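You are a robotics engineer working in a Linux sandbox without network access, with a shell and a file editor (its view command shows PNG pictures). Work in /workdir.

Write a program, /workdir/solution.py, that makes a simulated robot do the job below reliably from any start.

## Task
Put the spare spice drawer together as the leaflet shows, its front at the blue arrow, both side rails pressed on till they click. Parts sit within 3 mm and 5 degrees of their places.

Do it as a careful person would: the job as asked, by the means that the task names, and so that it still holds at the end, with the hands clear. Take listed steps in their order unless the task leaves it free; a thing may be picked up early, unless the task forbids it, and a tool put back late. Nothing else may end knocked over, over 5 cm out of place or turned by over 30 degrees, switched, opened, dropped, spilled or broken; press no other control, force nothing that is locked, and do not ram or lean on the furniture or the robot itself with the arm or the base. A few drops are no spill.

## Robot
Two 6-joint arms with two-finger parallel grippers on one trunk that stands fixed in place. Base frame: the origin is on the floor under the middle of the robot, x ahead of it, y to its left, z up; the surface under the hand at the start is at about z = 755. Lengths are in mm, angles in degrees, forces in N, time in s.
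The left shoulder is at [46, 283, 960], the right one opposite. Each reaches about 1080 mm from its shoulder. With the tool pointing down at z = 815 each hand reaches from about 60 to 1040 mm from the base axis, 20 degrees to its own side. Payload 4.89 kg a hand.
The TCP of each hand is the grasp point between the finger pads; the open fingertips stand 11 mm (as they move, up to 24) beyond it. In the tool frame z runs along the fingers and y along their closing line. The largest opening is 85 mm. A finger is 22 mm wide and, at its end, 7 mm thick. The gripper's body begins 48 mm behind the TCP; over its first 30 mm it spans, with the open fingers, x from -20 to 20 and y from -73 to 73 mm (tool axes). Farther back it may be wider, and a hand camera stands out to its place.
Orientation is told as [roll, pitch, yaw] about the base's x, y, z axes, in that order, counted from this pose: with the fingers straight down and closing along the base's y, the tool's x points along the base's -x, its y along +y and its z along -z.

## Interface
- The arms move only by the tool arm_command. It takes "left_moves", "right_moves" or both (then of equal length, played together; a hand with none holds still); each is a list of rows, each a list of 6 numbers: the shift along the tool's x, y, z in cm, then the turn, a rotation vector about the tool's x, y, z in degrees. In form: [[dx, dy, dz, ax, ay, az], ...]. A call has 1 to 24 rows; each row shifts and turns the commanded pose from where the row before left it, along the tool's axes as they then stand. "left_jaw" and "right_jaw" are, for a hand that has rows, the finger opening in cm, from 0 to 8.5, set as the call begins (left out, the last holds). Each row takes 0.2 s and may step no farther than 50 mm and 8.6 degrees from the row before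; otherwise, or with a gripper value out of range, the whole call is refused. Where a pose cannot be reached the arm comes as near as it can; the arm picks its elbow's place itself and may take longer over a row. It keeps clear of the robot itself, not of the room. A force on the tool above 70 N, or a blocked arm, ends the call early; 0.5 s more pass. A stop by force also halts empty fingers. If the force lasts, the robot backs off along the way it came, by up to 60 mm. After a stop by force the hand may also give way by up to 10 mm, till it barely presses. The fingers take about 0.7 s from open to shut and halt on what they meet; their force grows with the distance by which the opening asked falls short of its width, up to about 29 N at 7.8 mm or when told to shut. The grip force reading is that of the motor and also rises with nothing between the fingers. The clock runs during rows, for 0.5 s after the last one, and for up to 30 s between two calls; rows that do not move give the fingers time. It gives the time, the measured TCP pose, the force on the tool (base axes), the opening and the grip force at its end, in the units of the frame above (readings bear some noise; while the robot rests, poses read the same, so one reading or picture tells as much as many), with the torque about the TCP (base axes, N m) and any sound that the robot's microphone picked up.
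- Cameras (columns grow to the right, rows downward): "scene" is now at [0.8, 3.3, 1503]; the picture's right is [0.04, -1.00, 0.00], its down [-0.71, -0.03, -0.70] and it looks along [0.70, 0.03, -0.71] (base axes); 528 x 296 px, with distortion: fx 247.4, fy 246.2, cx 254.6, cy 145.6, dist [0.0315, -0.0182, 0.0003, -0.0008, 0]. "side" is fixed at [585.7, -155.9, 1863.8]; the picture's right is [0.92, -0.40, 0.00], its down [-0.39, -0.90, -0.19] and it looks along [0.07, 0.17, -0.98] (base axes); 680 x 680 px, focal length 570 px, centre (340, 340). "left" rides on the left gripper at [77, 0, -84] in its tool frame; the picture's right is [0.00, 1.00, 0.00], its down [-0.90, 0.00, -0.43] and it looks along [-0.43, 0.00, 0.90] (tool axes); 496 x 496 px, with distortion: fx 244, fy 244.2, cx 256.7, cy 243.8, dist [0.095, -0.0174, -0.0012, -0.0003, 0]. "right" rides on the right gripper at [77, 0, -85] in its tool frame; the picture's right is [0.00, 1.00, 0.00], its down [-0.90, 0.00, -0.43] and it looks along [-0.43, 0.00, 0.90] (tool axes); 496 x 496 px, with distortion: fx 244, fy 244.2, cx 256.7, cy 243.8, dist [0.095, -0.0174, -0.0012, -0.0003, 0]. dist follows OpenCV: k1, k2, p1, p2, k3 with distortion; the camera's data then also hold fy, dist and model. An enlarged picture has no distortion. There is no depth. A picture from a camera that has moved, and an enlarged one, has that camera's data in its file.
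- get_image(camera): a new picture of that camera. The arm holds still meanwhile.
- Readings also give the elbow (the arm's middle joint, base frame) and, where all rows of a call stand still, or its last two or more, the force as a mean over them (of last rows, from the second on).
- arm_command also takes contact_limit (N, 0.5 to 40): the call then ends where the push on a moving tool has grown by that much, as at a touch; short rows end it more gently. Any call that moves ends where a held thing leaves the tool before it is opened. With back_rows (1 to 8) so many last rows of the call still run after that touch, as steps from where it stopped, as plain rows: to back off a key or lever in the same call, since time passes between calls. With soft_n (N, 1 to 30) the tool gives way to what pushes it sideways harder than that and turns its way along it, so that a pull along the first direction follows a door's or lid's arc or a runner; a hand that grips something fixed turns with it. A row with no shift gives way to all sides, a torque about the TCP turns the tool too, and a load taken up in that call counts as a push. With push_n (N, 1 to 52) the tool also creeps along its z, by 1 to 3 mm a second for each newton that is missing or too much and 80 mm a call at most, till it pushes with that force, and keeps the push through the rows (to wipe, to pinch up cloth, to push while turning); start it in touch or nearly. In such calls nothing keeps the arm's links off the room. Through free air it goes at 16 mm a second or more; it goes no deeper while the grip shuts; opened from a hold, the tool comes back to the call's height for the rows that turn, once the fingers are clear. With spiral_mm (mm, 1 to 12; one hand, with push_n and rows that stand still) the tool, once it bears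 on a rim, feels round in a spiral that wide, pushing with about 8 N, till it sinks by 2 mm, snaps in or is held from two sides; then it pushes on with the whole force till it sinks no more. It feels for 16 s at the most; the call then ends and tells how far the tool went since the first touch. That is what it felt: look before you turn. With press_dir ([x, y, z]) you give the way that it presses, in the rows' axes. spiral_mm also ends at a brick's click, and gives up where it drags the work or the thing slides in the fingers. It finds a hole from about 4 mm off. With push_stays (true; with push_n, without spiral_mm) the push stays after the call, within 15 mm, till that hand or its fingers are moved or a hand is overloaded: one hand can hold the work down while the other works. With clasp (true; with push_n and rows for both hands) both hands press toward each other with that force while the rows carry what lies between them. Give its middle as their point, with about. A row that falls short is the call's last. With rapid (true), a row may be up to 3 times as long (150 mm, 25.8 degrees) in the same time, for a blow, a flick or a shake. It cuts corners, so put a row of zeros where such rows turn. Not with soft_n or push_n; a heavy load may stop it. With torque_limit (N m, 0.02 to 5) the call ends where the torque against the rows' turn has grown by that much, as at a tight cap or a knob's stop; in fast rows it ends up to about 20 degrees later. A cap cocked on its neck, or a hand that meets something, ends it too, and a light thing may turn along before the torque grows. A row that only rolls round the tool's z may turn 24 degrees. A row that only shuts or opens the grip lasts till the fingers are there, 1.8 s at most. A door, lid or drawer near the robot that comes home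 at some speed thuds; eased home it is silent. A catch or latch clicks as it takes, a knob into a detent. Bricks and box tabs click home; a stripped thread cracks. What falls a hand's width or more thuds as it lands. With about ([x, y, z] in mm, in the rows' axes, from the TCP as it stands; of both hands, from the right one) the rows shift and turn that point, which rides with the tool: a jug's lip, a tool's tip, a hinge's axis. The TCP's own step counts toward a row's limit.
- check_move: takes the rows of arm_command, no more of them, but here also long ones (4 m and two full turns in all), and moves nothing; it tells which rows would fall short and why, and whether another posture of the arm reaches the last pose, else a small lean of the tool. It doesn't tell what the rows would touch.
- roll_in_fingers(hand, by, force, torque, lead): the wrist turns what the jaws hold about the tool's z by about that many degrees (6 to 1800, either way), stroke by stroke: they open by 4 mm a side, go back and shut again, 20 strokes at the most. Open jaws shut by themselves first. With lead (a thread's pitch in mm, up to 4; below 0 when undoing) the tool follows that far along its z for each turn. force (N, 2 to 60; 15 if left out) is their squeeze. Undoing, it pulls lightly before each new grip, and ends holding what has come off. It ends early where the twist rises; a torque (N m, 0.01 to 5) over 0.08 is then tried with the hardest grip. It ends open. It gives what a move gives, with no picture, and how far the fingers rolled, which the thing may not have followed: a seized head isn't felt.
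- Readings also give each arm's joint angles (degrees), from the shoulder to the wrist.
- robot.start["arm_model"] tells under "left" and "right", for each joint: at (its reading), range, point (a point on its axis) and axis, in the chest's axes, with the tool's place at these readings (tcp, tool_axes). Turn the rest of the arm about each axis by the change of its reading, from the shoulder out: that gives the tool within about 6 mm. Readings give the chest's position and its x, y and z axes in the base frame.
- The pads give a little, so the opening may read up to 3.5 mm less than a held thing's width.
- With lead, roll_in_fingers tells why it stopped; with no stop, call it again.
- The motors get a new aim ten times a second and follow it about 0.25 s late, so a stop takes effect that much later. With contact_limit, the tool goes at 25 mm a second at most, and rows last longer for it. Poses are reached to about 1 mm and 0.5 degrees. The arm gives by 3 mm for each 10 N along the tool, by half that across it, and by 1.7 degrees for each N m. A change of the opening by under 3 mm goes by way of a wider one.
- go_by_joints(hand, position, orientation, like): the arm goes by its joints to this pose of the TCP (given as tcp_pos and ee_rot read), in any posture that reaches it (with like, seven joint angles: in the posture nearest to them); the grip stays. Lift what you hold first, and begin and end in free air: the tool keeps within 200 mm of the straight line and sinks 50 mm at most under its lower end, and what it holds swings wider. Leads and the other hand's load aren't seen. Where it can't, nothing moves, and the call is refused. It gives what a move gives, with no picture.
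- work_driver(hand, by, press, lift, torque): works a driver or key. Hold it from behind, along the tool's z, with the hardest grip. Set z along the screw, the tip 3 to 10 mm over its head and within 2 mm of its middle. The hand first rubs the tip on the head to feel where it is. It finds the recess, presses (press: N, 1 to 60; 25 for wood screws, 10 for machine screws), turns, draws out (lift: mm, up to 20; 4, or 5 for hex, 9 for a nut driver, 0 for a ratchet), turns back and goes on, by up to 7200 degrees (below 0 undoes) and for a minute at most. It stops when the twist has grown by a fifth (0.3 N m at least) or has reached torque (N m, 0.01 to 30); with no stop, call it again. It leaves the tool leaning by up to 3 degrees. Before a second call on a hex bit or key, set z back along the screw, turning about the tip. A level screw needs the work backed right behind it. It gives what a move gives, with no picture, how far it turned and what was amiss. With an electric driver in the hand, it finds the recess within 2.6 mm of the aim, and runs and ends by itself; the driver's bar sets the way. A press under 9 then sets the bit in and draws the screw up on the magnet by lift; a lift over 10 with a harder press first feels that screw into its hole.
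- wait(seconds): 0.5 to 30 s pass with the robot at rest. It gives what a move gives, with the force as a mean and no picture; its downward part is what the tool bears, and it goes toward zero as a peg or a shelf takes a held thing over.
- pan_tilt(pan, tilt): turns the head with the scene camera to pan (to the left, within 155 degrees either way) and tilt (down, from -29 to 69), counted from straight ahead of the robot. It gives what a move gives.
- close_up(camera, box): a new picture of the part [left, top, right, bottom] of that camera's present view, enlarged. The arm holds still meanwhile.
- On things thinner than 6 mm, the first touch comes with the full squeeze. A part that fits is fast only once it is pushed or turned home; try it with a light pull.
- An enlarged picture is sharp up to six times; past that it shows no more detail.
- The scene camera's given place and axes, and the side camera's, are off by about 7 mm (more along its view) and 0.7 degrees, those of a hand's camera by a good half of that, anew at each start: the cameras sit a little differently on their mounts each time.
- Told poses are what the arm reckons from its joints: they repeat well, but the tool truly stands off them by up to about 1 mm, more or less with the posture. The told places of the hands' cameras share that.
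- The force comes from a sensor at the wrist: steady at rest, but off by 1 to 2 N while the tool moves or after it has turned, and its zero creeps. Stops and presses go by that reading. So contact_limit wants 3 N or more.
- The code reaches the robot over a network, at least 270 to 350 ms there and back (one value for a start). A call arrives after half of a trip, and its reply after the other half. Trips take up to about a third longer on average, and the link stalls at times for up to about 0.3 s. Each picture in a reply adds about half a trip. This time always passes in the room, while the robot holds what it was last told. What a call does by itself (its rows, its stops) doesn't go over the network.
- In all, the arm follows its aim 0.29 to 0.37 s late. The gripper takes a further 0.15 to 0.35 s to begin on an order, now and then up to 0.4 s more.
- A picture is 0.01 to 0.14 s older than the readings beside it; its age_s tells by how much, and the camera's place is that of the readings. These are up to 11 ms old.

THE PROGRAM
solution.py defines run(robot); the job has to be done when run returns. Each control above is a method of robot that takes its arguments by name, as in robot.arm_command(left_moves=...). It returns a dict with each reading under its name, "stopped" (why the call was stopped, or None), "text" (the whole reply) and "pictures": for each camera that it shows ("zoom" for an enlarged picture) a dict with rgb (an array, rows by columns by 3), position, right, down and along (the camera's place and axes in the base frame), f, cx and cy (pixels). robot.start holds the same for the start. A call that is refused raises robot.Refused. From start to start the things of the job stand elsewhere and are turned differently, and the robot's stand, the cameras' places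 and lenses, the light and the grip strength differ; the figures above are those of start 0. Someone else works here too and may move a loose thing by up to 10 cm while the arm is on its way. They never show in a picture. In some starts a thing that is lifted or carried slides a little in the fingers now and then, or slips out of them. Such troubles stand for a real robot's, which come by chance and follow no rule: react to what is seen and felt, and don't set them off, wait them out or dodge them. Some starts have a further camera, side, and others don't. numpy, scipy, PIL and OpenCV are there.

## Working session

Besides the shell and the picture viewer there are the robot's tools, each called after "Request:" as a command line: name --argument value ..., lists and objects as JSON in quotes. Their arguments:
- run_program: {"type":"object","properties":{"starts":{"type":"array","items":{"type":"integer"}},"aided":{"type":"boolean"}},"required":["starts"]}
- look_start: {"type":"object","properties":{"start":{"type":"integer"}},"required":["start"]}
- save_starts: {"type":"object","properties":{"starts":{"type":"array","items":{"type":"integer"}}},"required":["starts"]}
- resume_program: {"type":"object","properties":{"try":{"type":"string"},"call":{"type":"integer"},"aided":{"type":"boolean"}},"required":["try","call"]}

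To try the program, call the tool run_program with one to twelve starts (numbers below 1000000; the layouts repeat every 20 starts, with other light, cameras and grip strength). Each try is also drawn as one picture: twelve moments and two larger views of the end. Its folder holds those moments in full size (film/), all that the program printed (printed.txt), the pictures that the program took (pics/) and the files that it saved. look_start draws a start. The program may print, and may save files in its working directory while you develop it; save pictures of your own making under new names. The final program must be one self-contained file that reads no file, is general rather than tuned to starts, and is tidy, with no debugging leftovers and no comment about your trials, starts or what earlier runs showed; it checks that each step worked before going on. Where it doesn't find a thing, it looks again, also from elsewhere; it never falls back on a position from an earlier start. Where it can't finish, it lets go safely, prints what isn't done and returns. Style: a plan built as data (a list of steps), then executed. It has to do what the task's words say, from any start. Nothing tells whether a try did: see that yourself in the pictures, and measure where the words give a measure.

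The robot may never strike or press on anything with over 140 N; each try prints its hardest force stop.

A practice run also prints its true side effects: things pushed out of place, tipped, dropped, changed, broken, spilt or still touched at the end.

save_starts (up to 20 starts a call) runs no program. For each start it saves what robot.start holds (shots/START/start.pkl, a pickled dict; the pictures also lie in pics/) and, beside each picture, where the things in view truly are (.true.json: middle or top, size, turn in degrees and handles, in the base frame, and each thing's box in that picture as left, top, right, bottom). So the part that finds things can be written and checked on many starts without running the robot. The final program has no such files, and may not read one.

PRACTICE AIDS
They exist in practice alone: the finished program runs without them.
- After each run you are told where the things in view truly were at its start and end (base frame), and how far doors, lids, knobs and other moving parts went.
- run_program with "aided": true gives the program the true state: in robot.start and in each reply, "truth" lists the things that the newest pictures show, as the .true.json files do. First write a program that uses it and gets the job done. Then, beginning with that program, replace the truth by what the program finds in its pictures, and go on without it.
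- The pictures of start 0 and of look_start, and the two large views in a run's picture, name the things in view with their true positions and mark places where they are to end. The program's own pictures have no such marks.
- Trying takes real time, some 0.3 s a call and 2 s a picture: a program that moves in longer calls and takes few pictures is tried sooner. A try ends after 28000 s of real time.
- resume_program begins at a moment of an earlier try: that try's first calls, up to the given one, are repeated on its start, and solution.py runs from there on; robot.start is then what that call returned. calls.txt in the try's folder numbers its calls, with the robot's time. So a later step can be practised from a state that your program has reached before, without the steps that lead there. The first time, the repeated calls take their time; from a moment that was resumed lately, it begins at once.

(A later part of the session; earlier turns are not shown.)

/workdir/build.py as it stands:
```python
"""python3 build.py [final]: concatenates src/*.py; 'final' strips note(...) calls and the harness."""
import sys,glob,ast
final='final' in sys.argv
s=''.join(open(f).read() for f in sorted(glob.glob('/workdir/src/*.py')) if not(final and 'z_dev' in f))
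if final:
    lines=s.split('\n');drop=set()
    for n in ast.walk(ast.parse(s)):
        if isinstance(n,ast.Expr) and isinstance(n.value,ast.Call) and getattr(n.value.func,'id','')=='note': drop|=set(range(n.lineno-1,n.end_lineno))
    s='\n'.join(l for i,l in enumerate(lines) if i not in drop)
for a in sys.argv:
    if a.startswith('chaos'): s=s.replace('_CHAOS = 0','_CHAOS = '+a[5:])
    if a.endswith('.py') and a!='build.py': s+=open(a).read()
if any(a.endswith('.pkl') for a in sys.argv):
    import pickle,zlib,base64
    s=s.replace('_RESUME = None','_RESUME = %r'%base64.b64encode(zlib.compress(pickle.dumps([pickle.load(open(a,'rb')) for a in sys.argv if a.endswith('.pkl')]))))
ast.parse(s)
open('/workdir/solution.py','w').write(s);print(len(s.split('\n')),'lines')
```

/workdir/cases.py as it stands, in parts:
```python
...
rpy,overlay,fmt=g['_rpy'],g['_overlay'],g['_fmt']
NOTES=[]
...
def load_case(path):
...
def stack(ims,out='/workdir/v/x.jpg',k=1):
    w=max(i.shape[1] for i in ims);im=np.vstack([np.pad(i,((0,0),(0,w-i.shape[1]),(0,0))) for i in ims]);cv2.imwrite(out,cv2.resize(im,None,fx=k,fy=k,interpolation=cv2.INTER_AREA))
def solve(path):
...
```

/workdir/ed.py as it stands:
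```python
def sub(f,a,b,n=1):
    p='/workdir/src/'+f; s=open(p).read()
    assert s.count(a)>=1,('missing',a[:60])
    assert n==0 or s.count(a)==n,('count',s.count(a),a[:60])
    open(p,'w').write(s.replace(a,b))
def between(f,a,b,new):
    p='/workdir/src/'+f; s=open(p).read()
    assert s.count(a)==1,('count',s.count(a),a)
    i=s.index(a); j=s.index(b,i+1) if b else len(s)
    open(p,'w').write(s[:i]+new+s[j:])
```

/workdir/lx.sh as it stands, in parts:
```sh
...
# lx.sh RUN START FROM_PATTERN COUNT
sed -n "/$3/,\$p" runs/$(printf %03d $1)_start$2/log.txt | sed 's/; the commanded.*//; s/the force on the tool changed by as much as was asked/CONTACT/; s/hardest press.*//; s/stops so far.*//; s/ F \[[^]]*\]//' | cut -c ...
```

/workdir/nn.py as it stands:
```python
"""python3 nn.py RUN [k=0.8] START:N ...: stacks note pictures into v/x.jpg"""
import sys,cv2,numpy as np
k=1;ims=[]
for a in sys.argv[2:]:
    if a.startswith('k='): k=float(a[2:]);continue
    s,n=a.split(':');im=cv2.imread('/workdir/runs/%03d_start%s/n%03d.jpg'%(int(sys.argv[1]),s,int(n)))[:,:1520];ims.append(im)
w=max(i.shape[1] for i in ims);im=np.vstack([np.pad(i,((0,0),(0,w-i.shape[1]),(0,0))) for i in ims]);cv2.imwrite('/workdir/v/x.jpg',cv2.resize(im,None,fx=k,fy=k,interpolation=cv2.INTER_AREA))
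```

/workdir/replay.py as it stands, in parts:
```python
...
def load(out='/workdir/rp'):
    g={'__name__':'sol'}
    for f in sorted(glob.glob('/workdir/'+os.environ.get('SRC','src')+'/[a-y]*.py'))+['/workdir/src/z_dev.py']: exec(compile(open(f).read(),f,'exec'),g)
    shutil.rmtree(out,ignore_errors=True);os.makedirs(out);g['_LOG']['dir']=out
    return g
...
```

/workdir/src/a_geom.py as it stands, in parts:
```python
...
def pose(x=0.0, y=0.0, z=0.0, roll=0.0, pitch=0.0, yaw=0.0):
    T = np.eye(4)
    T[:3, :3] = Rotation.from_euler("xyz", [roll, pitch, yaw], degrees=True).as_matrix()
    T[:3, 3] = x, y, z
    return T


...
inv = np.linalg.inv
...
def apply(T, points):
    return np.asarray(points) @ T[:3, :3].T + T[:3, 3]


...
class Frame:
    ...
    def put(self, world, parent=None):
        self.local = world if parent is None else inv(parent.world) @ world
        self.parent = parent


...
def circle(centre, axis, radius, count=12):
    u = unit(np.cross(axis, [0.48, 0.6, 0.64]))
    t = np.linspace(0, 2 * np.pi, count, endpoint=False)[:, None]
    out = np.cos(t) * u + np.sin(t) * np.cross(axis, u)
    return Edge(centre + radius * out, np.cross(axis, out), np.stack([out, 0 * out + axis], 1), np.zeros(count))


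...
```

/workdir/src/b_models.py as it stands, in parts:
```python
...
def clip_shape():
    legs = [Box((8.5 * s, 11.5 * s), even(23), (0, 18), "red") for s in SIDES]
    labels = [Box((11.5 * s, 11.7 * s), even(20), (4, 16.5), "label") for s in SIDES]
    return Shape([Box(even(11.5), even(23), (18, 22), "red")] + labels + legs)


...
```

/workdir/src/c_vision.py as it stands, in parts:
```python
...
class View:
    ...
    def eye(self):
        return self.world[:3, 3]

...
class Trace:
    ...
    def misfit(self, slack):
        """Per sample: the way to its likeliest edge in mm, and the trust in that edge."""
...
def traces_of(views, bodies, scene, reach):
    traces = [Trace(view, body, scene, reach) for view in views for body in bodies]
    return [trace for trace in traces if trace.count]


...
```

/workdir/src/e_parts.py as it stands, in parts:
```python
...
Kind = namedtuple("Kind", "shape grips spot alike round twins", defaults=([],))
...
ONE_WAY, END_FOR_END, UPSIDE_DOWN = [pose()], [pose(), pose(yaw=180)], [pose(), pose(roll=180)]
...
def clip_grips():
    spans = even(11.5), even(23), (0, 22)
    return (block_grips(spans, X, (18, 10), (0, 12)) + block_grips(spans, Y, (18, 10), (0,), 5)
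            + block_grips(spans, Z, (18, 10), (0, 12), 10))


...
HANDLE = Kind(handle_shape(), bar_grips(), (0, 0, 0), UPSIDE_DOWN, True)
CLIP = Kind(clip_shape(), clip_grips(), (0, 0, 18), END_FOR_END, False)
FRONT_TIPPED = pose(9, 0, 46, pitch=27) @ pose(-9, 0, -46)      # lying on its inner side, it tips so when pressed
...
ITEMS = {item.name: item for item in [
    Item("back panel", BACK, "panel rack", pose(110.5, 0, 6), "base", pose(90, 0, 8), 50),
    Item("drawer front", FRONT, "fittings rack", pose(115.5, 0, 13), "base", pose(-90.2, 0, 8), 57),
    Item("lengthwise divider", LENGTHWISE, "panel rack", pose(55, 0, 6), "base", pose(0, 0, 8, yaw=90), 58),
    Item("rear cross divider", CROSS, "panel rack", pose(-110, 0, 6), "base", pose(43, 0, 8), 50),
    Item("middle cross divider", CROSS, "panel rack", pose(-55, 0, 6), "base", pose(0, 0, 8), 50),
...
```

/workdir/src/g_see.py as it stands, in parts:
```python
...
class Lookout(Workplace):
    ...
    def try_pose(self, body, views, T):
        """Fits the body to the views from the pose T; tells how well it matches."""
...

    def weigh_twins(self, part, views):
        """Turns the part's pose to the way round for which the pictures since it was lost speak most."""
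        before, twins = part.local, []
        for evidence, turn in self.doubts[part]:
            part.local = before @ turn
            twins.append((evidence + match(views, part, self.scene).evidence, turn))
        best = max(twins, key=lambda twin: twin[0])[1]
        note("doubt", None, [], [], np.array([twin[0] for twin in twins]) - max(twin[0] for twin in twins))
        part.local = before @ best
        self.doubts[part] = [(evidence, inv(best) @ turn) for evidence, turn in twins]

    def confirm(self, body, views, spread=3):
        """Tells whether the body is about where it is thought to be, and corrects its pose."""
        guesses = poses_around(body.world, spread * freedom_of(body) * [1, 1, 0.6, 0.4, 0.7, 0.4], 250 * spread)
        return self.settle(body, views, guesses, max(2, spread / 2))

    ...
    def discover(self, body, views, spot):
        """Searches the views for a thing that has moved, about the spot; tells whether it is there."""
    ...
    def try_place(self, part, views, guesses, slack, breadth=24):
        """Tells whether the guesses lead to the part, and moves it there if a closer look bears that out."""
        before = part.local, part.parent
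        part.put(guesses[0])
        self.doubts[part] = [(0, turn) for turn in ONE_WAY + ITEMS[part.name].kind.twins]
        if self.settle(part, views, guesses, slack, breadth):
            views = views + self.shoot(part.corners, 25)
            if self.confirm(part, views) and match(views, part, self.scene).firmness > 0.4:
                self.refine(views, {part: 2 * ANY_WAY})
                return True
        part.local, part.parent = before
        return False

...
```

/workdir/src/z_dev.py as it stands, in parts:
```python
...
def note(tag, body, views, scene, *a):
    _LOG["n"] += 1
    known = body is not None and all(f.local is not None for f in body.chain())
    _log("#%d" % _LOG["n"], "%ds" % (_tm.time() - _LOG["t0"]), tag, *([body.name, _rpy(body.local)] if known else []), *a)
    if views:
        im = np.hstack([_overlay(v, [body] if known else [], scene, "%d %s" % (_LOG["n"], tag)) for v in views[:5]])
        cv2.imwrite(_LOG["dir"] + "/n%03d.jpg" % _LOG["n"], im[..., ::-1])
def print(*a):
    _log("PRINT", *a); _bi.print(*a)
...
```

Request:
run_program --starts '[41,43,44,45,46,49,50,51,53,54,57,59]' --aided true

```text
start 41: the program ran to its end; ended at 1604 s after 483 calls; force stops 0; side effects: none; picture: runs/033_start41/film.png
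truly, at the start (base frame, mm): drawer base middle [683.0, -29.0, 784.0], turned -94.0 degrees; back panel middle [754.0, 205.0, 790.0], turned -112.0 degrees; drawer front middle [802.0, -419.0, 806.0], turned -102.0 degrees; lengthwise divider middle [706.0, 225.0, 784.0], turned -112.0 degrees; cross divider middle [655.0, 246.0, 784.0], turned -112.0 degrees; cross divider middle [604.0, 267.0, 784.0], turned -112.0 degrees; cross divider middle [553.0, 288.0, 784.0], turned -112.0 degrees; bar handle middle [713.0, -400.0, 793.0], turned -102.0 degrees; label clip middle [624.0, -191.0, 766.0], turned 167.0 degrees; side rail middle [586.0, -373.0, 780.0], turned -12.0 degrees; side rail middle [635.0, -384.0, 780.0], turned -12.0 degrees; fittings rack middle [699.0, -397.0, 778.0], turned -102.0 degrees; panel rack middle [655.0, 246.0, 762.0], turned -112.0 degrees
truly, at the end (base frame, mm): drawer base middle [683.0, -30.0, 784.0], turned -94.0 degrees; back panel middle [771.0, -35.0, 792.0], turned -94.0 degrees; drawer front middle [584.0, -23.0, 801.0], turned -94.0 degrees; lengthwise divider middle [683.0, -29.0, 786.0], turned 176.0 degrees; cross divider middle [640.0, -27.0, 786.0], turned -94.0 degrees; cross divider middle [683.0, -29.0, 786.0], turned -94.0 degrees; cross divider middle [726.0, -33.0, 786.0], turned 86.0 degrees; bar handle middle [558.0, -21.0, 827.0], turned -94.0 degrees; label clip middle [574.0, -22.0, 836.0], turned -94.0 degrees; side rail middle [690.0, 74.0, 822.0], turned -94.0 degrees; side rail middle [675.0, -133.0, 822.0], turned -94.0 degrees; fittings rack middle [699.0, -397.0, 778.0], turned -102.0 degrees
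While trying to fit the back panel: the part has left the left hand
While trying to fit the lengthwise divider: the part has left the left hand
While trying to fit the front cross divider: the part has left the left hand
The drawer is put together.

start 43: the program ran to its end; ended at 1216 s after 444 calls; force stops 0; side effects: none; picture: runs/033_start43/film.png
truly, at the start (base frame, mm): drawer base middle [571.0, 22.0, 784.0], turned -83.0 degrees; back panel middle [659.0, 364.0, 790.0], turned -96.0 degrees; drawer front middle [767.0, -227.0, 806.0], turned -68.0 degrees; lengthwise divider middle [607.0, 369.0, 784.0], turned -96.0 degrees; cross divider middle [552.0, 375.0, 784.0], turned -96.0 degrees; cross divider middle [497.0, 380.0, 784.0], turned -96.0 degrees; cross divider middle [443.0, 386.0, 784.0], turned -96.0 degrees; bar handle middle [683.0, -261.0, 793.0], turned -68.0 degrees; label clip middle [777.0, -25.0, 766.0], turned -173.0 degrees; side rail middle [563.0, -309.0, 780.0], turned 22.0 degrees; side rail middle [609.0, -290.0, 780.0], turned 22.0 degrees; panel rack middle [552.0, 375.0, 762.0], turned -96.0 degrees; fittings rack middle [670.0, -266.0, 778.0], turned -68.0 degrees; leaflet middle [819.0, 273.0, 888.0], turned -89.0 degrees
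truly, at the end (base frame, mm): drawer base middle [570.0, 22.0, 784.0], turned -83.0 degrees; back panel middle [658.0, 33.0, 792.0], turned -83.0 degrees; drawer front middle [472.0, 10.0, 801.0], turned -83.0 degrees; lengthwise divider middle [570.0, 22.0, 786.0], turned -173.0 degrees; cross divider middle [527.0, 17.0, 786.0], turned -83.0 degrees; cross divider middle [571.0, 22.0, 786.0], turned -83.0 degrees; cross divider middle [613.0, 27.0, 786.0], turned -83.0 degrees; bar handle middle [446.0, 6.0, 827.0], turned -83.0 degrees; label clip middle [461.0, 8.0, 836.0], turned -82.0 degrees; side rail middle [557.0, 125.0, 822.0], turned 97.0 degrees; side rail middle [584.0, -81.0, 822.0], turned -83.0 degrees; panel rack middle [550.0, 375.0, 762.0], turned -96.0 degrees; fittings rack middle [669.0, -266.0, 778.0], turned -68.0 degrees
While trying to fit the rear cross divider: the part has left the left hand
While trying to fit the right side rail: the part has left the right hand
While trying to fit the bar handle: the part has left the right hand
While trying to fit the bar handle: the left arm finds no clear way
While trying to fit the bar handle: the left arm finds no clear way
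The drawer is put together.

start 44: the program ran to its end; ended at 1037 s after 373 calls; force stops 0; side effects: none; picture: runs/033_start44/film.png
truly, at the start (base frame, mm): drawer base middle [719.0, -9.0, 784.0], turned -72.0 degrees; back panel middle [797.0, 279.0, 790.0], turned -88.0 degrees; drawer front middle [801.0, -337.0, 806.0], turned -84.0 degrees; lengthwise divider middle [744.0, 277.0, 784.0], turned -88.0 degrees; cross divider middle [689.0, 275.0, 784.0], turned -88.0 degrees; cross divider middle [634.0, 273.0, 784.0], turned -88.0 degrees; cross divider middle [579.0, 270.0, 784.0], turned -88.0 degrees; bar handle middle [711.0, -347.0, 793.0], turned -84.0 degrees; label clip middle [600.0, -204.0, 766.0], turned 39.0 degrees; side rail middle [582.0, -362.0, 780.0], turned 6.0 degrees; side rail middle [632.0, -371.0, 789.0], turned -8.0 degrees; panel rack middle [689.0, 275.0, 762.0], turned -88.0 degrees; fittings rack middle [697.0, -349.0, 778.0], turned -84.0 degrees; leaflet middle [964.0, 193.0, 888.0], turned -91.0 degrees
truly, at the end (base frame, mm): drawer base middle [718.0, -9.0, 784.0], turned -72.0 degrees; back panel middle [801.0, 18.0, 792.0], turned -72.0 degrees; drawer front middle [624.0, -40.0, 801.0], turned -72.0 degrees; lengthwise divider middle [718.0, -9.0, 786.0], turned 18.0 degrees; cross divider middle [677.0, -23.0, 786.0], turned -72.0 degrees; cross divider middle [718.0, -9.0, 786.0], turned -72.0 degrees; cross divider middle [759.0, 4.0, 786.0], turned -72.0 degrees; bar handle middle [599.0, -49.0, 827.0], turned -72.0 degrees; label clip middle [614.0, -44.0, 836.0], turned 108.0 degrees; side rail middle [686.0, 90.0, 822.0], turned -72.0 degrees; side rail middle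 [750.0, -108.0, 822.0], turned 108.0 degrees; fittings rack middle [696.0, -349.0, 778.0], turned -84.0 degrees
While trying to fit the left side rail: the part has left the right hand
While trying to fit the bar handle: the part has left the right hand
The drawer is put together.

start 45: the program ran to its end; ended at 1258 s after 445 calls; force stops 0; side effects: none; picture: runs/033_start45/film.png
truly, at the start (base frame, mm): drawer base middle [712.0, 112.0, 784.0], turned -164.0 degrees; back panel middle [845.0, 380.0, 790.0], turned -113.0 degrees; drawer front middle [888.0, -171.0, 806.0], turned -64.0 degrees; lengthwise divider middle [797.0, 401.0, 784.0], turned -113.0 degrees; cross divider middle [746.0, 422.0, 784.0], turned -113.0 degrees; cross divider middle [696.0, 444.0, 784.0], turned -113.0 degrees; cross divider middle [646.0, 466.0, 784.0], turned -113.0 degrees; bar handle middle [806.0, -211.0, 793.0], turned -64.0 degrees; label clip middle [898.0, 54.0, 766.0], turned -113.0 degrees; side rail middle [690.0, -268.0, 780.0], turned 26.0 degrees; side rail middle [735.0, -246.0, 780.0], turned 26.0 degrees; panel rack middle [746.0, 422.0, 762.0], turned -113.0 degrees; fittings rack middle [794.0, -217.0, 778.0], turned -64.0 degrees
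truly, at the end (base frame, mm): drawer base middle [712.0, 112.0, 784.0], turned -164.0 degrees; back panel middle [736.0, 28.0, 792.0], turned -164.0 degrees; drawer front middle [685.0, 208.0, 801.0], turned -164.0 degrees; lengthwise divider middle [712.0, 112.0, 786.0], turned -74.0 degrees; cross divider middle [701.0, 153.0, 786.0], turned -164.0 degrees; cross divider middle [712.0, 112.0, 786.0], turned -164.0 degrees; cross divider middle [724.0, 71.0, 786.0], turned -164.0 degrees; bar handle middle [678.0, 233.0, 827.0], turned -164.0 degrees; label clip middle [683.0, 218.0, 836.0], turned -164.0 degrees; side rail middle [812.0, 140.0, 822.0], turned -165.0 degrees; side rail middle [612.0, 84.0, 822.0], turned 16.0 degrees; panel rack middle [747.0, 422.0, 762.0], turned -113.0 degrees
While trying to fit the back panel: the part has left the left hand
While trying to fit the middle cross divider: the part has left the left hand
While trying to fit the middle cross divider: the part has left the left hand
While trying to fit the right side rail: the part has left the right hand
The drawer is put together.

start 46: the program ran to its end; ended at 1841 s after 526 calls; force stops 0; side effects: none; picture: runs/033_start46/film.png
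truly, at the start (base frame, mm): drawer base middle [794.0, 45.0, 784.0], turned -87.0 degrees; back panel middle [836.0, 385.0, 790.0], turned -93.0 degrees; drawer front middle [881.0, -358.0, 806.0], turned -118.0 degrees; lengthwise divider middle [784.0, 387.0, 784.0], turned -93.0 degrees; cross divider middle [729.0, 390.0, 784.0], turned -93.0 degrees; cross divider middle [674.0, 392.0, 784.0], turned -93.0 degrees; cross divider middle [619.0, 395.0, 784.0], turned -93.0 degrees; bar handle middle [800.0, -316.0, 793.0], turned -118.0 degrees; label clip middle [648.0, 82.0, 766.0], turned 115.0 degrees; side rail middle [686.0, -256.0, 780.0], turned -28.0 degrees; side rail middle [730.0, -279.0, 780.0], turned -28.0 degrees; panel rack middle [729.0, 390.0, 762.0], turned -93.0 degrees; fittings rack middle [788.0, -309.0, 778.0], turned -118.0 degrees
truly, at the end (base frame, mm): drawer base middle [793.0, 45.0, 784.0], turned -87.0 degrees; back panel middle [881.0, 50.0, 792.0], turned -87.0 degrees; drawer front middle [694.0, 40.0, 801.0], turned -87.0 degrees; lengthwise divider middle [793.0, 45.0, 786.0], turned 3.0 degrees; cross divider middle [750.0, 43.0, 786.0], turned -87.0 degrees; cross divider middle [793.0, 45.0, 786.0], turned -87.0 degrees; cross divider middle [836.0, 47.0, 786.0], turned -87.0 degrees; bar handle middle [668.0, 38.0, 827.0], turned -87.0 degrees; label clip middle [684.0, 39.0, 836.0], turned 93.0 degrees; side rail middle [787.0, 149.0, 822.0], turned -87.0 degrees; side rail middle [799.0, -59.0, 822.0], turned 93.0 degrees; panel rack middle [728.0, 390.0, 762.0], turned -93.0 degrees
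While trying to fit the drawer front: the part has left the right hand
While trying to fit the middle cross divider: the part has left the left hand
While trying to fit the left side rail: the part has left the right hand
While trying to fit the right side rail: the part has left the right hand
While trying to fit the bar handle: the part has left the right hand
The drawer is put together.

start 49: the program ran to its end; ended at 1227 s after 409 calls; force stops 0; side effects: none; picture: runs/033_start49/film.png
truly, at the start (base frame, mm): drawer base middle [722.0, 10.0, 784.0], turned 96.0 degrees; back panel middle [802.0, 306.0, 790.0], turned -109.0 degrees; drawer front middle [815.0, -310.0, 806.0], turned -93.0 degrees; lengthwise divider middle [753.0, 322.0, 784.0], turned -109.0 degrees; cross divider middle [700.0, 340.0, 784.0], turned -109.0 degrees; cross divider middle [648.0, 358.0, 784.0], turned -109.0 degrees; cross divider middle [596.0, 375.0, 784.0], turned -109.0 degrees; bar handle middle [724.0, -306.0, 793.0], turned -93.0 degrees; label clip middle [582.0, -167.0, 766.0], turned 172.0 degrees; side rail middle [596.0, -299.0, 780.0], turned -3.0 degrees; side rail middle [664.0, -317.0, 787.0], turned -13.0 degrees; fittings rack middle [710.0, -305.0, 778.0], turned -93.0 degrees; panel rack middle [700.0, 340.0, 762.0], turned -109.0 degrees
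truly, at the end (base frame, mm): drawer base middle [722.0, 10.0, 784.0], turned 97.0 degrees; back panel middle [635.0, 0.0, 792.0], turned 97.0 degrees; drawer front middle [821.0, 22.0, 801.0], turned 97.0 degrees; lengthwise divider middle [722.0, 11.0, 786.0], turned -173.0 degrees; cross divider middle [765.0, 16.0, 786.0], turned -83.0 degrees; cross divider middle [722.0, 10.0, 786.0], turned -84.0 degrees; cross divider middle [679.0, 6.0, 786.0], turned -84.0 degrees; bar handle middle [847.0, 25.0, 827.0], turned -83.0 degrees; label clip middle [831.0, 24.0, 836.0], turned -83.0 degrees; side rail middle [734.0, -93.0, 822.0], turned -84.0 degrees; side rail middle [710.0, 114.0, 822.0], turned -83.0 degrees; panel rack middle [700.0, 340.0, 762.0], turned -109.0 degrees; fittings rack middle [712.0, -305.0, 778.0], turned -93.0 degrees
While trying to fit the bar handle: the part has left the right hand
The drawer is put together.

start 50: the program ran to its end; ended at 1447 s after 459 calls; force stops 0; side effects: none; picture: runs/033_start50/film.png
truly, at the start (base frame, mm): drawer base middle [635.0, 52.0, 784.0], turned -96.0 degrees; back panel middle [806.0, 347.0, 790.0], turned -78.0 degrees; drawer front middle [800.0, -182.0, 806.0], turned -86.0 degrees; lengthwise divider middle [755.0, 337.0, 784.0], turned -78.0 degrees; cross divider middle [701.0, 325.0, 784.0], turned -78.0 degrees; cross divider middle [647.0, 314.0, 784.0], turned -78.0 degrees; cross divider middle [593.0, 303.0, 784.0], turned -78.0 degrees; bar handle middle [710.0, -188.0, 793.0], turned -86.0 degrees; label clip middle [916.0, -70.0, 766.0], turned 58.0 degrees; side rail middle [581.0, -196.0, 780.0], turned 4.0 degrees; side rail middle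 [631.0, -193.0, 780.0], turned 4.0 degrees; fittings rack middle [696.0, -189.0, 778.0], turned -86.0 degrees; panel rack middle [701.0, 325.0, 762.0], turned -78.0 degrees
truly, at the end (base frame, mm): drawer base middle [635.0, 52.0, 784.0], turned -96.0 degrees; back panel middle [722.0, 43.0, 792.0], turned -96.0 degrees; drawer front middle [536.0, 62.0, 801.0], turned -96.0 degrees; lengthwise divider middle [635.0, 52.0, 786.0], turned -6.0 degrees; cross divider middle [592.0, 56.0, 786.0], turned -96.0 degrees; cross divider middle [635.0, 52.0, 786.0], turned -96.0 degrees; cross divider middle [677.0, 47.0, 786.0], turned -96.0 degrees; bar handle middle [510.0, 65.0, 827.0], turned 84.0 degrees; label clip middle [526.0, 63.0, 836.0], turned 84.0 degrees; side rail middle [646.0, 155.0, 822.0], turned -96.0 degrees; side rail middle [624.0, -51.0, 822.0], turned -96.0 degrees; panel rack middle [700.0, 325.0, 762.0], turned -78.0 degrees
While trying to fit the back panel: the part has left the left hand
While trying to fit the drawer front: the part has left the right hand
While trying to fit the lengthwise divider: the part has left the left hand
While trying to fit the rear cross divider: the part has left the left hand
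While trying to fit the front cross divider: the part has left the left hand
While trying to fit the bar handle: the part has left the right hand
The drawer is put together.

start 51: the program ran to its end; ended at 1303 s after 450 calls; force stops 0; side effects: none; picture: runs/033_start51/film.png
truly, at the start (base frame, mm): drawer base middle [642.0, 89.0, 784.0], turned 8.0 degrees; back panel middle [761.0, 398.0, 790.0], turned -88.0 degrees; drawer front middle [836.0, -247.0, 806.0], turned -115.0 degrees; lengthwise divider middle [709.0, 396.0, 784.0], turned -88.0 degrees; cross divider middle [654.0, 394.0, 784.0], turned -88.0 degrees; cross divider middle [599.0, 393.0, 784.0], turned -88.0 degrees; cross divider middle [544.0, 391.0, 784.0], turned -88.0 degrees; bar handle middle [754.0, -208.0, 793.0], turned -115.0 degrees; label clip middle [843.0, 9.0, 766.0], turned -41.0 degrees; side rail middle [637.0, -153.0, 780.0], turned -25.0 degrees; side rail middle [682.0, -175.0, 780.0], turned -25.0 degrees; fittings rack middle [741.0, -202.0, 778.0], turned -115.0 degrees; panel rack middle [654.0, 394.0, 762.0], turned -88.0 degrees
truly, at the end (base frame, mm): drawer base middle [641.0, 89.0, 784.0], turned 8.0 degrees; back panel middle [629.0, 176.0, 792.0], turned 8.0 degrees; drawer front middle [655.0, -9.0, 801.0], turned 8.0 degrees; lengthwise divider middle [642.0, 89.0, 786.0], turned -82.0 degrees; cross divider middle [648.0, 46.0, 786.0], turned -172.0 degrees; cross divider middle [642.0, 89.0, 786.0], turned 8.0 degrees; cross divider middle [636.0, 132.0, 786.0], turned 8.0 degrees; bar handle middle [659.0, -36.0, 827.0], turned 8.0 degrees; label clip middle [657.0, -20.0, 836.0], turned 8.0 degrees;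 side rail middle [538.0, 74.0, 822.0], turned 8.0 degrees; side rail middle [744.0, 103.0, 822.0], turned 8.0 degrees; panel rack middle [654.0, 394.0, 762.0], turned -88.0 degrees
While trying to fit the back panel: the part has left the left hand
While trying to fit the lengthwise divider: the part has left the left hand
While trying to fit the bar handle: the part has left the right hand
While trying to fit the bar handle: the fingers met something on their way to the bar handle
The drawer is put together.

start 53: the program ran to its end; ended at 2836 s after 811 calls; force stops 0; side effects: none; picture: runs/033_start53/film.png
truly, at the start (base frame, mm): drawer base middle [712.0, -13.0, 784.0], turned 21.0 degrees; back panel middle [806.0, 257.0, 790.0], turned -108.0 degrees; drawer front middle [788.0, -320.0, 806.0], turned -91.0 degrees; lengthwise divider middle [756.0, 273.0, 784.0], turned -108.0 degrees; cross divider middle [704.0, 290.0, 784.0], turned -108.0 degrees; cross divider middle [651.0, 307.0, 784.0], turned -108.0 degrees; cross divider middle [599.0, 325.0, 784.0], turned -108.0 degrees; bar handle middle [697.0, -318.0, 793.0], turned -91.0 degrees; label clip middle [904.0, -313.0, 766.0], turned -8.0 degrees; side rail middle [568.0, -315.0, 780.0], turned -1.0 degrees; side rail middle [618.0, -316.0, 780.0], turned -1.0 degrees; fittings rack middle [683.0, -318.0, 778.0], turned -91.0 degrees; panel rack middle [704.0, 290.0, 762.0], turned -108.0 degrees
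truly, at the end (base frame, mm): 
While trying to fit the drawer front: the part has left the right hand
While trying to fit the drawer front: the part has left the right hand
While trying to fit the bar handle: the part has left the right hand
While trying to fit the bar handle: the fingers met something on their way to the bar handle
While trying to fit the label clip: the label clip is not where it was
While trying to fit the label clip: the label clip does not go down into its seat
While trying to fit the label clip: the held part could not be made out
While trying to fit the label clip: the label clip does not go down into its seat
While trying to fit the label clip: the label clip does not go down into its seat
While trying to fit the label clip: the label clip does not go down into its seat
Not done: fit the label clip; look the drawer over; make sure that the back panel is still home; make sure that the drawer front is still home; make sure that the lengthwise divider is still home; make sure that the rear cross divider is still home; make sure that the middle cross divider is still home; make sure that the front cross divider is still home; make sure that the left side rail is still home; make sure that the right side rail is still home; make sure that the bar handle is still home

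start 54: the program ran to its end; ended at 1140 s after 391 calls; force stops 0; side effects: none; picture: runs/033_start54/film.png
truly, at the start (base frame, mm): drawer base middle [721.0, 21.0, 784.0], turned -107.0 degrees; back panel middle [827.0, 350.0, 790.0], turned -83.0 degrees; drawer front middle [908.0, -267.0, 806.0], turned -92.0 degrees; lengthwise divider middle [775.0, 344.0, 784.0], turned -83.0 degrees; cross divider middle [721.0, 338.0, 784.0], turned -83.0 degrees; cross divider middle [666.0, 332.0, 784.0], turned -83.0 degrees; cross divider middle [611.0, 326.0, 784.0], turned -83.0 degrees; bar handle middle [817.0, -265.0, 793.0], turned -92.0 degrees; label clip middle [573.0, -198.0, 766.0], turned 132.0 degrees; side rail middle [688.0, -261.0, 780.0], turned -2.0 degrees; side rail middle [738.0, -263.0, 780.0], turned -2.0 degrees; panel rack middle [721.0, 338.0, 762.0], turned -83.0 degrees; fittings rack middle [803.0, -264.0, 778.0], turned -92.0 degrees
truly, at the end (base frame, mm): drawer base middle [720.0, 21.0, 784.0], turned -107.0 degrees; back panel middle [804.0, -5.0, 792.0], turned -107.0 degrees; drawer front middle [626.0, 51.0, 801.0], turned -107.0 degrees; lengthwise divider middle [720.0, 22.0, 786.0], turned 163.0 degrees; cross divider middle [679.0, 35.0, 786.0], turned -108.0 degrees; cross divider middle [720.0, 21.0, 786.0], turned -108.0 degrees; cross divider middle [761.0, 9.0, 786.0], turned -107.0 degrees; bar handle middle [601.0, 59.0, 827.0], turned -107.0 degrees; label clip middle [616.0, 54.0, 836.0], turned -108.0 degrees; side rail middle [752.0, 121.0, 822.0], turned -107.0 degrees; side rail middle [689.0, -78.0, 822.0], turned 73.0 degrees; panel rack middle [721.0, 338.0, 762.0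], turned -84.0 degrees
While trying to fit the lengthwise divider: the part has left the left hand
While trying to fit the right side rail: the part has left the right hand
The drawer is put together.

start 57: the program ran to its end; ended at 1154 s after 412 calls; force stops 0; side effects: none; picture: runs/033_start57/film.png
truly, at the start (base frame, mm): drawer base middle [676.0, -8.0, 784.0], turned 85.0 degrees; back panel middle [756.0, 249.0, 790.0], turned -90.0 degrees; drawer front middle [850.0, -319.0, 806.0], turned -74.0 degrees; lengthwise divider middle [704.0, 248.0, 784.0], turned -90.0 degrees; cross divider middle [649.0, 248.0, 784.0], turned -90.0 degrees; cross divider middle [594.0, 247.0, 784.0], turned -90.0 degrees; cross divider middle [539.0, 247.0, 784.0], turned -90.0 degrees; bar handle middle [763.0, -344.0, 793.0], turned -74.0 degrees; label clip middle [653.0, -183.0, 766.0], turned 38.0 degrees; side rail middle [639.0, -381.0, 780.0], turned 16.0 degrees; side rail middle [687.0, -367.0, 780.0], turned 16.0 degrees; panel rack middle [649.0, 248.0, 762.0], turned -90.0 degrees; leaflet middle [915.0, 67.0, 888.0], turned -86.0 degrees; fittings rack middle [750.0, -348.0, 778.0], turned -74.0 degrees
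truly, at the end (base frame, mm): drawer base middle [675.0, -8.0, 784.0], turned 85.0 degrees; back panel middle [588.0, -1.0, 792.0], turned 85.0 degrees; drawer front middle [774.0, -17.0, 801.0], turned 85.0 degrees; lengthwise divider middle [675.0, -8.0, 786.0], turned -5.0 degrees; cross divider middle [718.0, -12.0, 786.0], turned -95.0 degrees; cross divider middle [675.0, -8.0, 786.0], turned -95.0 degrees; cross divider middle [632.0, -4.0, 786.0], turned -95.0 degrees; bar handle middle [800.0, -19.0, 827.0], turned -95.0 degrees; label clip middle [785.0, -18.0, 836.0], turned 85.0 degrees; side rail middle [666.0, -111.0, 822.0], turned 85.0 degrees; side rail middle [684.0, 96.0, 822.0], turned 85.0 degrees; panel rack middle [649.0, 248.0, 762.0], turned -90.0 degrees
While trying to fit the left side rail: the part has left the right hand
While trying to fit the bar handle: the part has left the right hand
The drawer is put together.

start 59: the program ran to its end; ended at 1426 s after 449 calls; force stops 0; side effects: none; picture: runs/033_start59/film.png
truly, at the start (base frame, mm): drawer base middle [563.0, 57.0, 784.0], turned -172.0 degrees; back panel middle [658.0, 403.0, 790.0], turned -81.0 degrees; drawer front middle [667.0, -255.0, 806.0], turned -86.0 degrees; lengthwise divider middle [606.0, 395.0, 784.0], turned -81.0 degrees; cross divider middle [552.0, 386.0, 784.0], turned -81.0 degrees; cross divider middle [497.0, 377.0, 784.0], turned -81.0 degrees; cross divider middle [443.0, 368.0, 784.0], turned -81.0 degrees; bar handle middle [576.0, -261.0, 793.0], turned -86.0 degrees; label clip middle [575.0, -124.0, 766.0], turned -21.0 degrees; side rail middle [447.0, -270.0, 780.0], turned 4.0 degrees; side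 rail middle [497.0, -266.0, 780.0], turned 4.0 degrees; leaflet middle [820.0, 255.0, 888.0], turned -91.0 degrees; panel rack middle [552.0, 386.0, 762.0], turned -81.0 degrees; fittings rack middle [562.0, -262.0, 778.0], turned -86.0 degrees
truly, at the end (base frame, mm): drawer base middle [563.0, 57.0, 784.0], turned -172.0 degrees; back panel middle [575.0, -30.0, 792.0], turned -172.0 degrees; drawer front middle [549.0, 155.0, 801.0], turned -172.0 degrees; lengthwise divider middle [563.0, 56.0, 786.0], turned -82.0 degrees; cross divider middle [557.0, 99.0, 786.0], turned -172.0 degrees; cross divider middle [563.0, 56.0, 786.0], turned -172.0 degrees; cross divider middle [569.0, 14.0, 786.0], turned 8.0 degrees; bar handle middle [545.0, 181.0, 827.0], turned -172.0 degrees; label clip middle [547.0, 165.0, 836.0], turned 8.0 degrees; side rail middle [666.0, 71.0, 822.0], turned 8.0 degrees; side rail middle [460.0, 42.0, 822.0], turned -172.0 degrees; panel rack middle [551.0, 385.0, 762.0], turned -81.0 degrees; fittings rack middle [562.0, -262.0, 778.0], turned -86.0 degrees
While trying to fit the back panel: the part has left the left hand
While trying to fit the front cross divider: the part has left the left hand
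While trying to fit the front cross divider: the part has left the left hand
While trying to fit the right side rail: the part has left the right hand
While trying to fit the right side rail: the right side rail does not lie as it seemed to
The drawer is put together.
```

```bash
cd /workdir; python3 build.py final; f=runs/033_start53/log.txt; head -1 $f; grep -n -E "CHAOS drop|PRINT|seated| hold |relay|draw " $f | cut -c1-150 | tail -32; grep -E "truth (label|bar|drawer)" $f | tail -32 | cut -c7-
```

```text
2073 lines
CHAOS {'drawer front': (1, 0.45221374451073193), 'bar handle': (1, 0.9718155626120043)}
241:#115 2059s seated lengthwise divider [-0.44 -0.62 -0.20] 0.22
242:#116 2063s hold rear cross divider left 18 [0.00 -22.00 42.41 127.28 -127.28 0.00]
271:#129 2245s seated rear cross divider [0.24 0.58 -0.14] 1.67
272:#130 2250s hold middle cross divider left 18 [0.00 22.00 42.41 127.28 -127.28 0.00]
301:#143 2474s seated middle cross divider [-0.09 0.38 0.01] 1.83
302:#144 2483s hold front cross divider left 18 [0.00 22.00 42.41 127.28 -127.28 0.00]
331:#157 2675s seated front cross divider [0.24 -0.47 0.22] 0.40
332:#158 2693s hold left side rail right 18 [-0.00 0.00 8.50 127.27 127.27 0.03]
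381:#181 2946s seated left side rail [-0.34 0.09 0.74] 0.32
382:#182 2979s hold right side rail right 18 [0.00 0.00 8.50 -127.27 -127.27 0.02]
408:#192 3128s seated right side rail [0.83 0.26 0.31] 1.76
409:#193 3132s hold bar handle right 9 [0.05 0.00 8.50 -127.12 -127.12 0.36]
417:CHAOS drop bar handle 30 32
425:PRINT While trying to fit the bar handle: the part has left the right hand
438:#201 4689s hold bar handle right 18 [10.97 20.00 -16.12 -26.81 -26.81 87.07]
447:#204 5013s relay bar handle right [10.97 20.00 -16.12 -26.81 -26.81 87.07] [0.06 -23.20 -10.04 -9.17 -9.68 -89.68] [589.50 141.24 888.06 140.80 -1
459:PRINT While trying to fit the bar handle: the fingers met something on their way to the bar handle
469:#210 5435s relay bar handle right [11.15 18.94 -15.56 -26.34 -26.34 87.02] [-2.46 -30.68 -9.38 -38.70 -16.73 -81.73] [588.09 140.49 906.94 -148.54
518:#233 5630s seated bar handle [0.39 0.17 -0.77] 1.32
519:#234 5636s hold label clip right 18 [0.00 0.00 36.20 127.28 127.28 0.00]
525:PRINT While trying to fit the label clip: the label clip is not where it was
538:#242 5813s hold label clip right 18 [0.00 0.00 -11.82 0.00 0.00 180.00]
547:#245 5870s relay label clip right [-0.00 -0.00 -11.82 0.00 0.00 180.00] [0.00 16.24 27.63 98.86 98.86 -44.01] [590.00 129.48 902.91 0.00 150.96 98
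671:PRINT While trying to fit the label clip: the label clip does not go down into its seat
688:PRINT While trying to fit the label clip: the held part could not be made out
698:#327 6780s hold label clip right 18 [0.00 0.00 36.20 127.28 127.28 0.00]
782:PRINT While trying to fit the label clip: the label clip does not go down into its seat
801:#386 7393s hold label clip right 18 [0.00 0.00 28.20 127.28 127.28 0.00]
886:PRINT While trying to fit the label clip: the label clip does not go down into its seat
902:#449 8102s hold label clip right 18 [0.00 0.00 28.20 127.28 127.28 0.00]
983:PRINT While trying to fit the label clip: the label clip does not go down into its seat
994:PRINT Not done: fit the label clip; look the drawer over; make sure that the back panel is still home; make sure that the drawer front is still ho
truth bar handle [595.0, 121.0, 894.0] 20.00 162
truth bar handle [594.0, 117.0, 889.0] 19.00 163
truth bar handle [595.0, 115.0, 886.0] 18.00 164
truth bar handle [601.0, 123.0, 910.0] 40.00 157
truth bar handle [720.0, -31.0, 929.0] 133.00 154
truth bar handle [761.0, -129.0, 872.0] -159.00 180
truth bar handle [760.0, -129.0, 862.0] -159.00 179
truth bar handle [760.0, -129.0, 844.0] -159.00 179
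truth bar handle [760.0, -129.0, 827.0] -159.00 178
truth bar handle [760.0, -129.0, 827.0] -159.00 175
truth label clip [883.0, -495.0, 876.0] 88.00 0
truth label clip [658.0, -7.0, 892.0] -157.00 45
truth label clip [590.0, 139.0, 899.0] -91.00 66
truth label clip [721.0, -62.0, 886.0] 15.00 159
truth label clip [754.0, -115.0, 872.0] 21.00 179
truth label clip [754.0, -115.0, 865.0] 21.00 178
truth label clip [754.0, -115.0, 854.0] 21.00 177
truth label clip [754.0, -115.0, 865.0] 21.00 173
truth label clip [755.0, -115.0, 855.0] 21.00 173
truth label clip [755.0, -115.0, 857.0] 21.00 177
truth label clip [754.0, -115.0, 862.0] 21.00 175
truth label clip [753.0, -112.0, 862.0] 21.00 175
truth label clip [608.0, 140.0, 874.0] 21.00 177
truth label clip [608.0, 138.0, 779.0] 21.00 177
truth label clip [608.0, 138.0, 767.0] 21.00 177
truth label clip [608.0, 138.0, 766.0] 21.00 180
truth label clip [608.0, 137.0, 874.0] 21.00 180
truth label clip [755.0, -115.0, 864.0] 20.00 180
truth label clip [755.0, -114.0, 854.0] 20.00 180
truth label clip [589.0, 140.0, 872.0] 20.00 179
truth label clip [589.0, 139.0, 778.0] 20.00 179
truth label clip [589.0, 139.0, 766.0] 20.00 179
```

```bash
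cd /workdir; f=runs/033_start53/log.txt; sed -n 519,548p $f | sed 's/; the commanded.*//; s/ F \[[^]]*\]//' | cut -c1-230; ls runs/033_start53/*.pkl | tr '\n' ' ' | sed 's,runs/033_start53/,,g'; python3 nn.py 33 k=0.62 53:240 53:243 53:253
```

```text
#234 5636s hold label clip right 18 [0.00 0.00 36.20 127.28 127.28 0.00]
  c433 t1350 L n24  [450.3, 520.2, 1059.5] [0.0, 0.0, 0.0] w 19.50
  c434 t1351 L n2  [450.3, 520.1, 1059.4] [0.1, -0.1, 0.0] w 19.50
  c435 t1357 R n24 {'jaw': 4.1} [900.5, -312.6, 844.3] [-0.6, -1.6, -7.8] w 40.60
  c436 t1359 R n2 {'jaw': 4.1} [900.4, -312.8, 844.4] [-0.6, -1.7, -7.8] w 40.60
#235 5659s settle label clip [904.91 -314.13 755.64 -2.03 0.39 81.72] False M(0.00 0.01) M(0.00 0.01) M(0.00 0.01) M(0.00 0.01)
PRINT While trying to fit the label clip: the label clip is not where it was
  c439 t1364 R n4  [899.1, -311.8, 893.6] [-0.6, -1.7, -7.8] w 40.60
  c440 t1365 R n3  [899.1, -311.7, 914.7] [-0.6, -1.7, -7.8] w 40.60
  c441 t1368 L n3 {'jaw': 8.5} [450.2, 520.2, 1059.4] [0.1, -0.1, 0.0] w 85.10
  c442 t1372 R n14 {'jaw': 8.5} [449.9, -518.3, 1060.5] [-0.1, 0.0, -0.1] w 85.10
#236 5671s settle base [715.10 -12.75 754.77 0.04 0.06 111.15] True M(0.74 0.53)
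  c445 t1378 R n15 {'jaw': 8.5} [867.4, -412.9, 992.9] [-0.2, -28.0, 70.1] w 85.10
  c447 t1383 L n19 {'jaw': 8.5} [835.4, -131.5, 1004.4] [-0.2, -40.1, -69.7] w 85.10
#237 5689s settle label clip [903.76 -313.94 754.19 -1.93 0.70 81.96] False M(0.00 0.01) M(0.00 0.01) M(0.00 0.01) M(0.00 0.01)
#238 5755s settle label clip [882.66 -495.09 776.47 179.11 -4.21 -2.56] True M(0.03 0.02) M(0.46 0.32) M(0.35 0.20) M(0.00 0.00) M(0.00 0.00) M(0.00 0.00) M(0.00 0.00) M(0.00 0.00) M(0.00 0.00) M(0.00 0.00) M(0.00 0.00) M(0.00 0.0
#239 5755s doubt [0.00]
#240 5793s settle label clip [883.59 -495.69 776.32 -179.93 -0.29 -2.02] True M(0.58 0.38) M(0.58 0.38) M(0.53 0.25) M(0.57 0.37)
#241 5793s doubt [0.00]
#242 5813s hold label clip right 18 [0.00 0.00 -11.82 0.00 0.00 180.00]
  c452 t1442 R n17 {'jaw': 6.4} [883.0, -497.1, 843.1] [0.4, 0.0, -2.0] w 64.00
#243 5840s settle label clip [882.57 -495.12 777.22 179.24 -6.15 -1.82] True M(0.55 0.31) M(0.55 0.32) M(0.55 0.31) M(0.55 0.31)
#244 5840s doubt [0.00]
  c456 t1450 R n4 {'jaw': 6.4} [877.3, -495.0, 828.1] [-0.5, -6.0, -1.9] w 64.00
  c457 t1453 R n12 {'contact_limit': 8} [881.4, -495.3, 789.0] [-0.5, -6.0, -1.9] w 64.00
  c458 t1455 R n4 {'jaw': 0.0} [881.3, -495.3, 787.9] [-0.5, -6.0, -1.9] w 46.10
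  c459 t1459 R n14  [881.2, -495.4, 897.9] [-0.5, -6.0, -1.9] w 46.10
      truth label clip [883.0, -495.0, 876.0] 88.00 0
#245 5870s relay label clip right [-0.00 -0.00 -11.82 0.00 0.00 180.00] [0.00 16.24 27.63 98.86 98.86 -44.01] [590.00 129.48 902.91 0.00 150.96 98.04]
  c460 t1475 L n19  [450.8, 520.4, 1059.8] [0.0, -0.2, 0.0] w 85.10
case045_discover.pkl case051_confirm.pkl case053_discover.pkl case063_discover.pkl case084_hand.pkl case105_hand.pkl case197_discover.pkl case236_confirm.pkl case238_confirm.pkl case238_discover.pkl case306_hand.pkl case310_hand.pkl case323_hand.pkl case324_hand.pkl replies.pkl state068.pkl state105.pkl state356.pkl state386.pkl state438.pkl state550.pkl state564.pkl state648.pkl state731.pkl [ WARN:0@0.048] global loadsave.cpp:275 findDecoder imread_('/workdir/runs/033_start53/n253.jpg'): can't open/read file: check file path/integrity
Traceback (most recent call last):
  File "/workdir/nn.py", line 6, in <module>
    s,n=a.split(':');im=cv2.imread('/workdir/runs/%03d_start%s/n%03d.jpg'%(int(sys.argv[1]),s,int(n)))[:,:1520];ims.append(im)
                        ~~~~~~~~~~~~~~~~~~~~~~~~~~~~~~~~~~~~~~~~~~~~~~~~~~~~~~~~~~~~~~~~~~~~~~~~~~~~~~^^^^^^^^^
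TypeError: 'NoneType' object is not subscriptable
```

View /workdir/v/x.jpg

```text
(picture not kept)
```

```bash
cd /workdir; cat > e.py <<'E'
from ed import *
sub('e_parts.py','CLIP = Kind(clip_shape(), clip_grips(), (0, 0, 18), END_FOR_END, False)','''CLIP = Kind(clip_shape(), clip_grips(), (0, 0, 18), END_FOR_END, False,
            [pose(z=11, pitch=pitch) @ pose(z=-11) for pitch in (90, 180, 270)])''')
between('g_see.py','    def weigh_twins(self','    def confirm(','''    def weigh_twins(self, part, views):
        """Turns the part's pose to the way round for which the pictures since it was lost speak most."""
        before = part.world
        twins = [(evidence + self.try_pose(part, views, before @ turn).evidence, turn, part.local)
                 for evidence, turn in self.doubts[part]]
        _, best, part.local = max(twins, key=lambda twin: twin[0])
        note("doubt", None, [], [], np.array([twin[0] for twin in twins]) - max(twin[0] for twin in twins))
        self.doubts[part] = [(evidence, inv(best) @ turn) for evidence, turn, _ in twins]

''')
sub('g_see.py','''        self.doubts[part] = [(0, turn) for turn in ONE_WAY + ITEMS[part.name].kind.twins]
''','''        if ITEMS[part.name].kind.twins:
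            self.doubts[part] = [(0, turn) for turn in ONE_WAY + ITEMS[part.name].kind.twins]
''')
E
python3 e.py
cat > t2.py <<'E'
from cases import *
from multiprocessing import Pool
import io,contextlib
def one(p):
    b=io.StringIO()
    with contextlib.redirect_stdout(b): j,body,views=solve(p)
    d=[fmt(n[2][0]) for n in NOTES if n[0]=='doubt']
    Ts=[n for n in NOTES if n[0]=='settle']
    return b.getvalue().strip()+' '+' '.join(d[:1])+' z.z=%.2f'%Ts[-1][1][2,2]+fmt(Ts[-1][2][1])
if __name__=='__main__':
    ps=[p for p in sorted(glob.glob('runs/0[123]*/case*discover.pkl')+glob.glob('rp/*/case*discover.pkl'))]
    ps=[p for p in ps if any(k in pickle.load(open(p,'rb'))['body'] for k in sys.argv[1:])]
    print(len(ps),flush=True)
    with Pool(2) as pool:
        for r in pool.imap(one,ps[::-1]):
            if r: print(r,flush=True)
E
timeout 400 python3 t2.py clip
```

```text
12
033/53/238_discover label clip 3 OK  56s [ 883 -495  776  179   -4   -3] M(0.46 0.32) #1 [-9.49 -26.00 0.00 -29.23] z.z=1.00M(0.58 0.43)
029/47/217_discover label clip 3 OK  56s [ 507  -13  775 -180   -1  -68] M(0.73 0.53) #6 [0.00 -152.83 -50.54 -138.72] z.z=-1.00M(0.72 0.52)
029/38/029_discover label clip 3 OK  49s [ 575 -150  755    0    0  -39] M(0.76 0.57) #5 [0.00 -122.07 -44.78 -113.56] z.z=1.00M(0.75 0.55)
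029/37/177_discover label clip 3 OK  50s [ 627 -149  755    1    0  165] M(0.73 0.57) #5 [0.00 -96.95 -43.48 -100.33] z.z=1.00M(0.73 0.58)
025/129/170_discover label clip 3 OK  49s [ 677 -179  754    0    1  -98] M(0.60 0.43) #8 [0.00 -73.09 -51.37 -75.56] z.z=1.00M(0.59 0.43)
013/29/183_discover label clip 3 OK  48s [ 551 -142  776  179   -2   91] M(0.77 0.65) #9 [0.00 -173.96 -94.88 -120.68] z.z=-1.00M(0.78 0.61)
013/27/175_discover label clip 3 OK  45s [522  -8 755   0   3  48] M(0.73 0.53) #4 [0.00 -101.07 -75.09 -117.42] z.z=1.00M(0.72 0.53)
013/27/169_discover label clip 3 OK  47s [517 -64 756   0   2  45] M(0.65 0.51) #6 [0.00 -120.74 -25.56 -120.89] z.z=1.00M(0.65 0.51)
013/25/183_discover label clip 3 OK  54s [ 885   28  767 -175  -87   61] M(0.70 0.45) #6 [-11.91 -95.68 0.00 -51.38] z.z=-0.03M(0.67 0.38)
rp/013/27/175_discover label clip 3 OK  50s [522  -8 755   0   3  48] M(0.73 0.53) #4 [0.00 -101.07 -75.09 -117.42] z.z=1.00M(0.72 0.53)
rp/013/27/169_discover label clip 3 OK  54s [517 -64 756   0   2  45] M(0.65 0.51) #6 [0.00 -120.74 -25.56 -120.89] z.z=1.00M(0.65 0.51)
rp/013/25/183_discover label clip 3 OK  52s [ 885   28  767 -175  -87   61] M(0.70 0.45) #6 [-11.91 -95.68 0.00 -51.38] z.z=-0.03M(0.67 0.38)
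```

```bash
cd /workdir; grep "truth label" runs/013_start25/log.txt | tail -8; cat > t3.py <<'E'
from cases import *
ims=[]
for p,x in (('runs/033_start53/case238_discover.pkl',[882.7,-495.1,776.5,179,-4,-3]),('runs/013_start25/case183_discover.pkl',[885,28,767,-175,-87,61])):
    c,j,body,views=load_case(p)
    T=np.eye(4);T[:3,3]=x[:3];T[:3,:3]=Rotation.from_euler('xyz',x[3:],degrees=True).as_matrix()
    row=[]
    for turn in (np.eye(4),CLIP.twins[1]):
        body.put(T);m=j.try_pose(body,views,T@turn);print(np.round(m,2),rpy(body.world).round(1))
        for v in views:
            loc=apply(inv(v.world),body.middle);u=(v.centre+v.f*loc[:2]/loc[2])
            im=(255*(v.rgb/255)**.7).astype(np.uint8);k=3.3
            im=cv2.warpAffine(im,np.array([[k,0,110-k*u[0]],[0,k,110-k*u[1]]]),(220,220),flags=cv2.INTER_CUBIC)
            for t in traces_of([v],[body],j.scene,1.5):
                for q,tr in zip(t.pixels,t.misfit(0.5)[1]): cv2.circle(im,tuple(int(a) for a in np.round((q-u)*k+110)),1,(0,255,0) if tr>.5 else (0,0,255),-1)
            row.append(im[...,::-1] if v.camera.name=='scene' else im[::-1,::-1,::-1])
    ims.append(np.hstack(row))
stack(ims)
E
python3 t3.py
```

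```text
      truth label clip [836.0, 101.0, 899.0] -128.00 2
      truth label clip [889.0, 38.0, 767.0] -24.00 90
      truth label clip [890.0, 38.0, 878.0] -24.00 92
      truth label clip [669.0, -89.0, 890.0] -156.00 51
      truth label clip [651.0, -98.0, 890.0] -165.00 45
      truth label clip [682.0, 217.0, 873.0] -164.00 2
      truth label clip [683.0, 217.0, 865.0] -164.00 2
      truth label clip [683.0, 218.0, 836.0] -163.00 1
[ 0.51  0.42  0.38 20.83] [ 883.5 -495.3  776.4 -179.8   -0.9   -2. ]
[ 0.58  0.41  0.44 31.52] [ 885.  -496.7  753.4   -0.4    5.   177.8]
[  0.7    0.44   1.65 116.23] [ 884.5   28.1  766.5 -176.1  -86.2   61.7]
[  0.67   0.38   1.74 106.04] [ 893.4   48.   766.2 -164.6   88.2   82.2]
```

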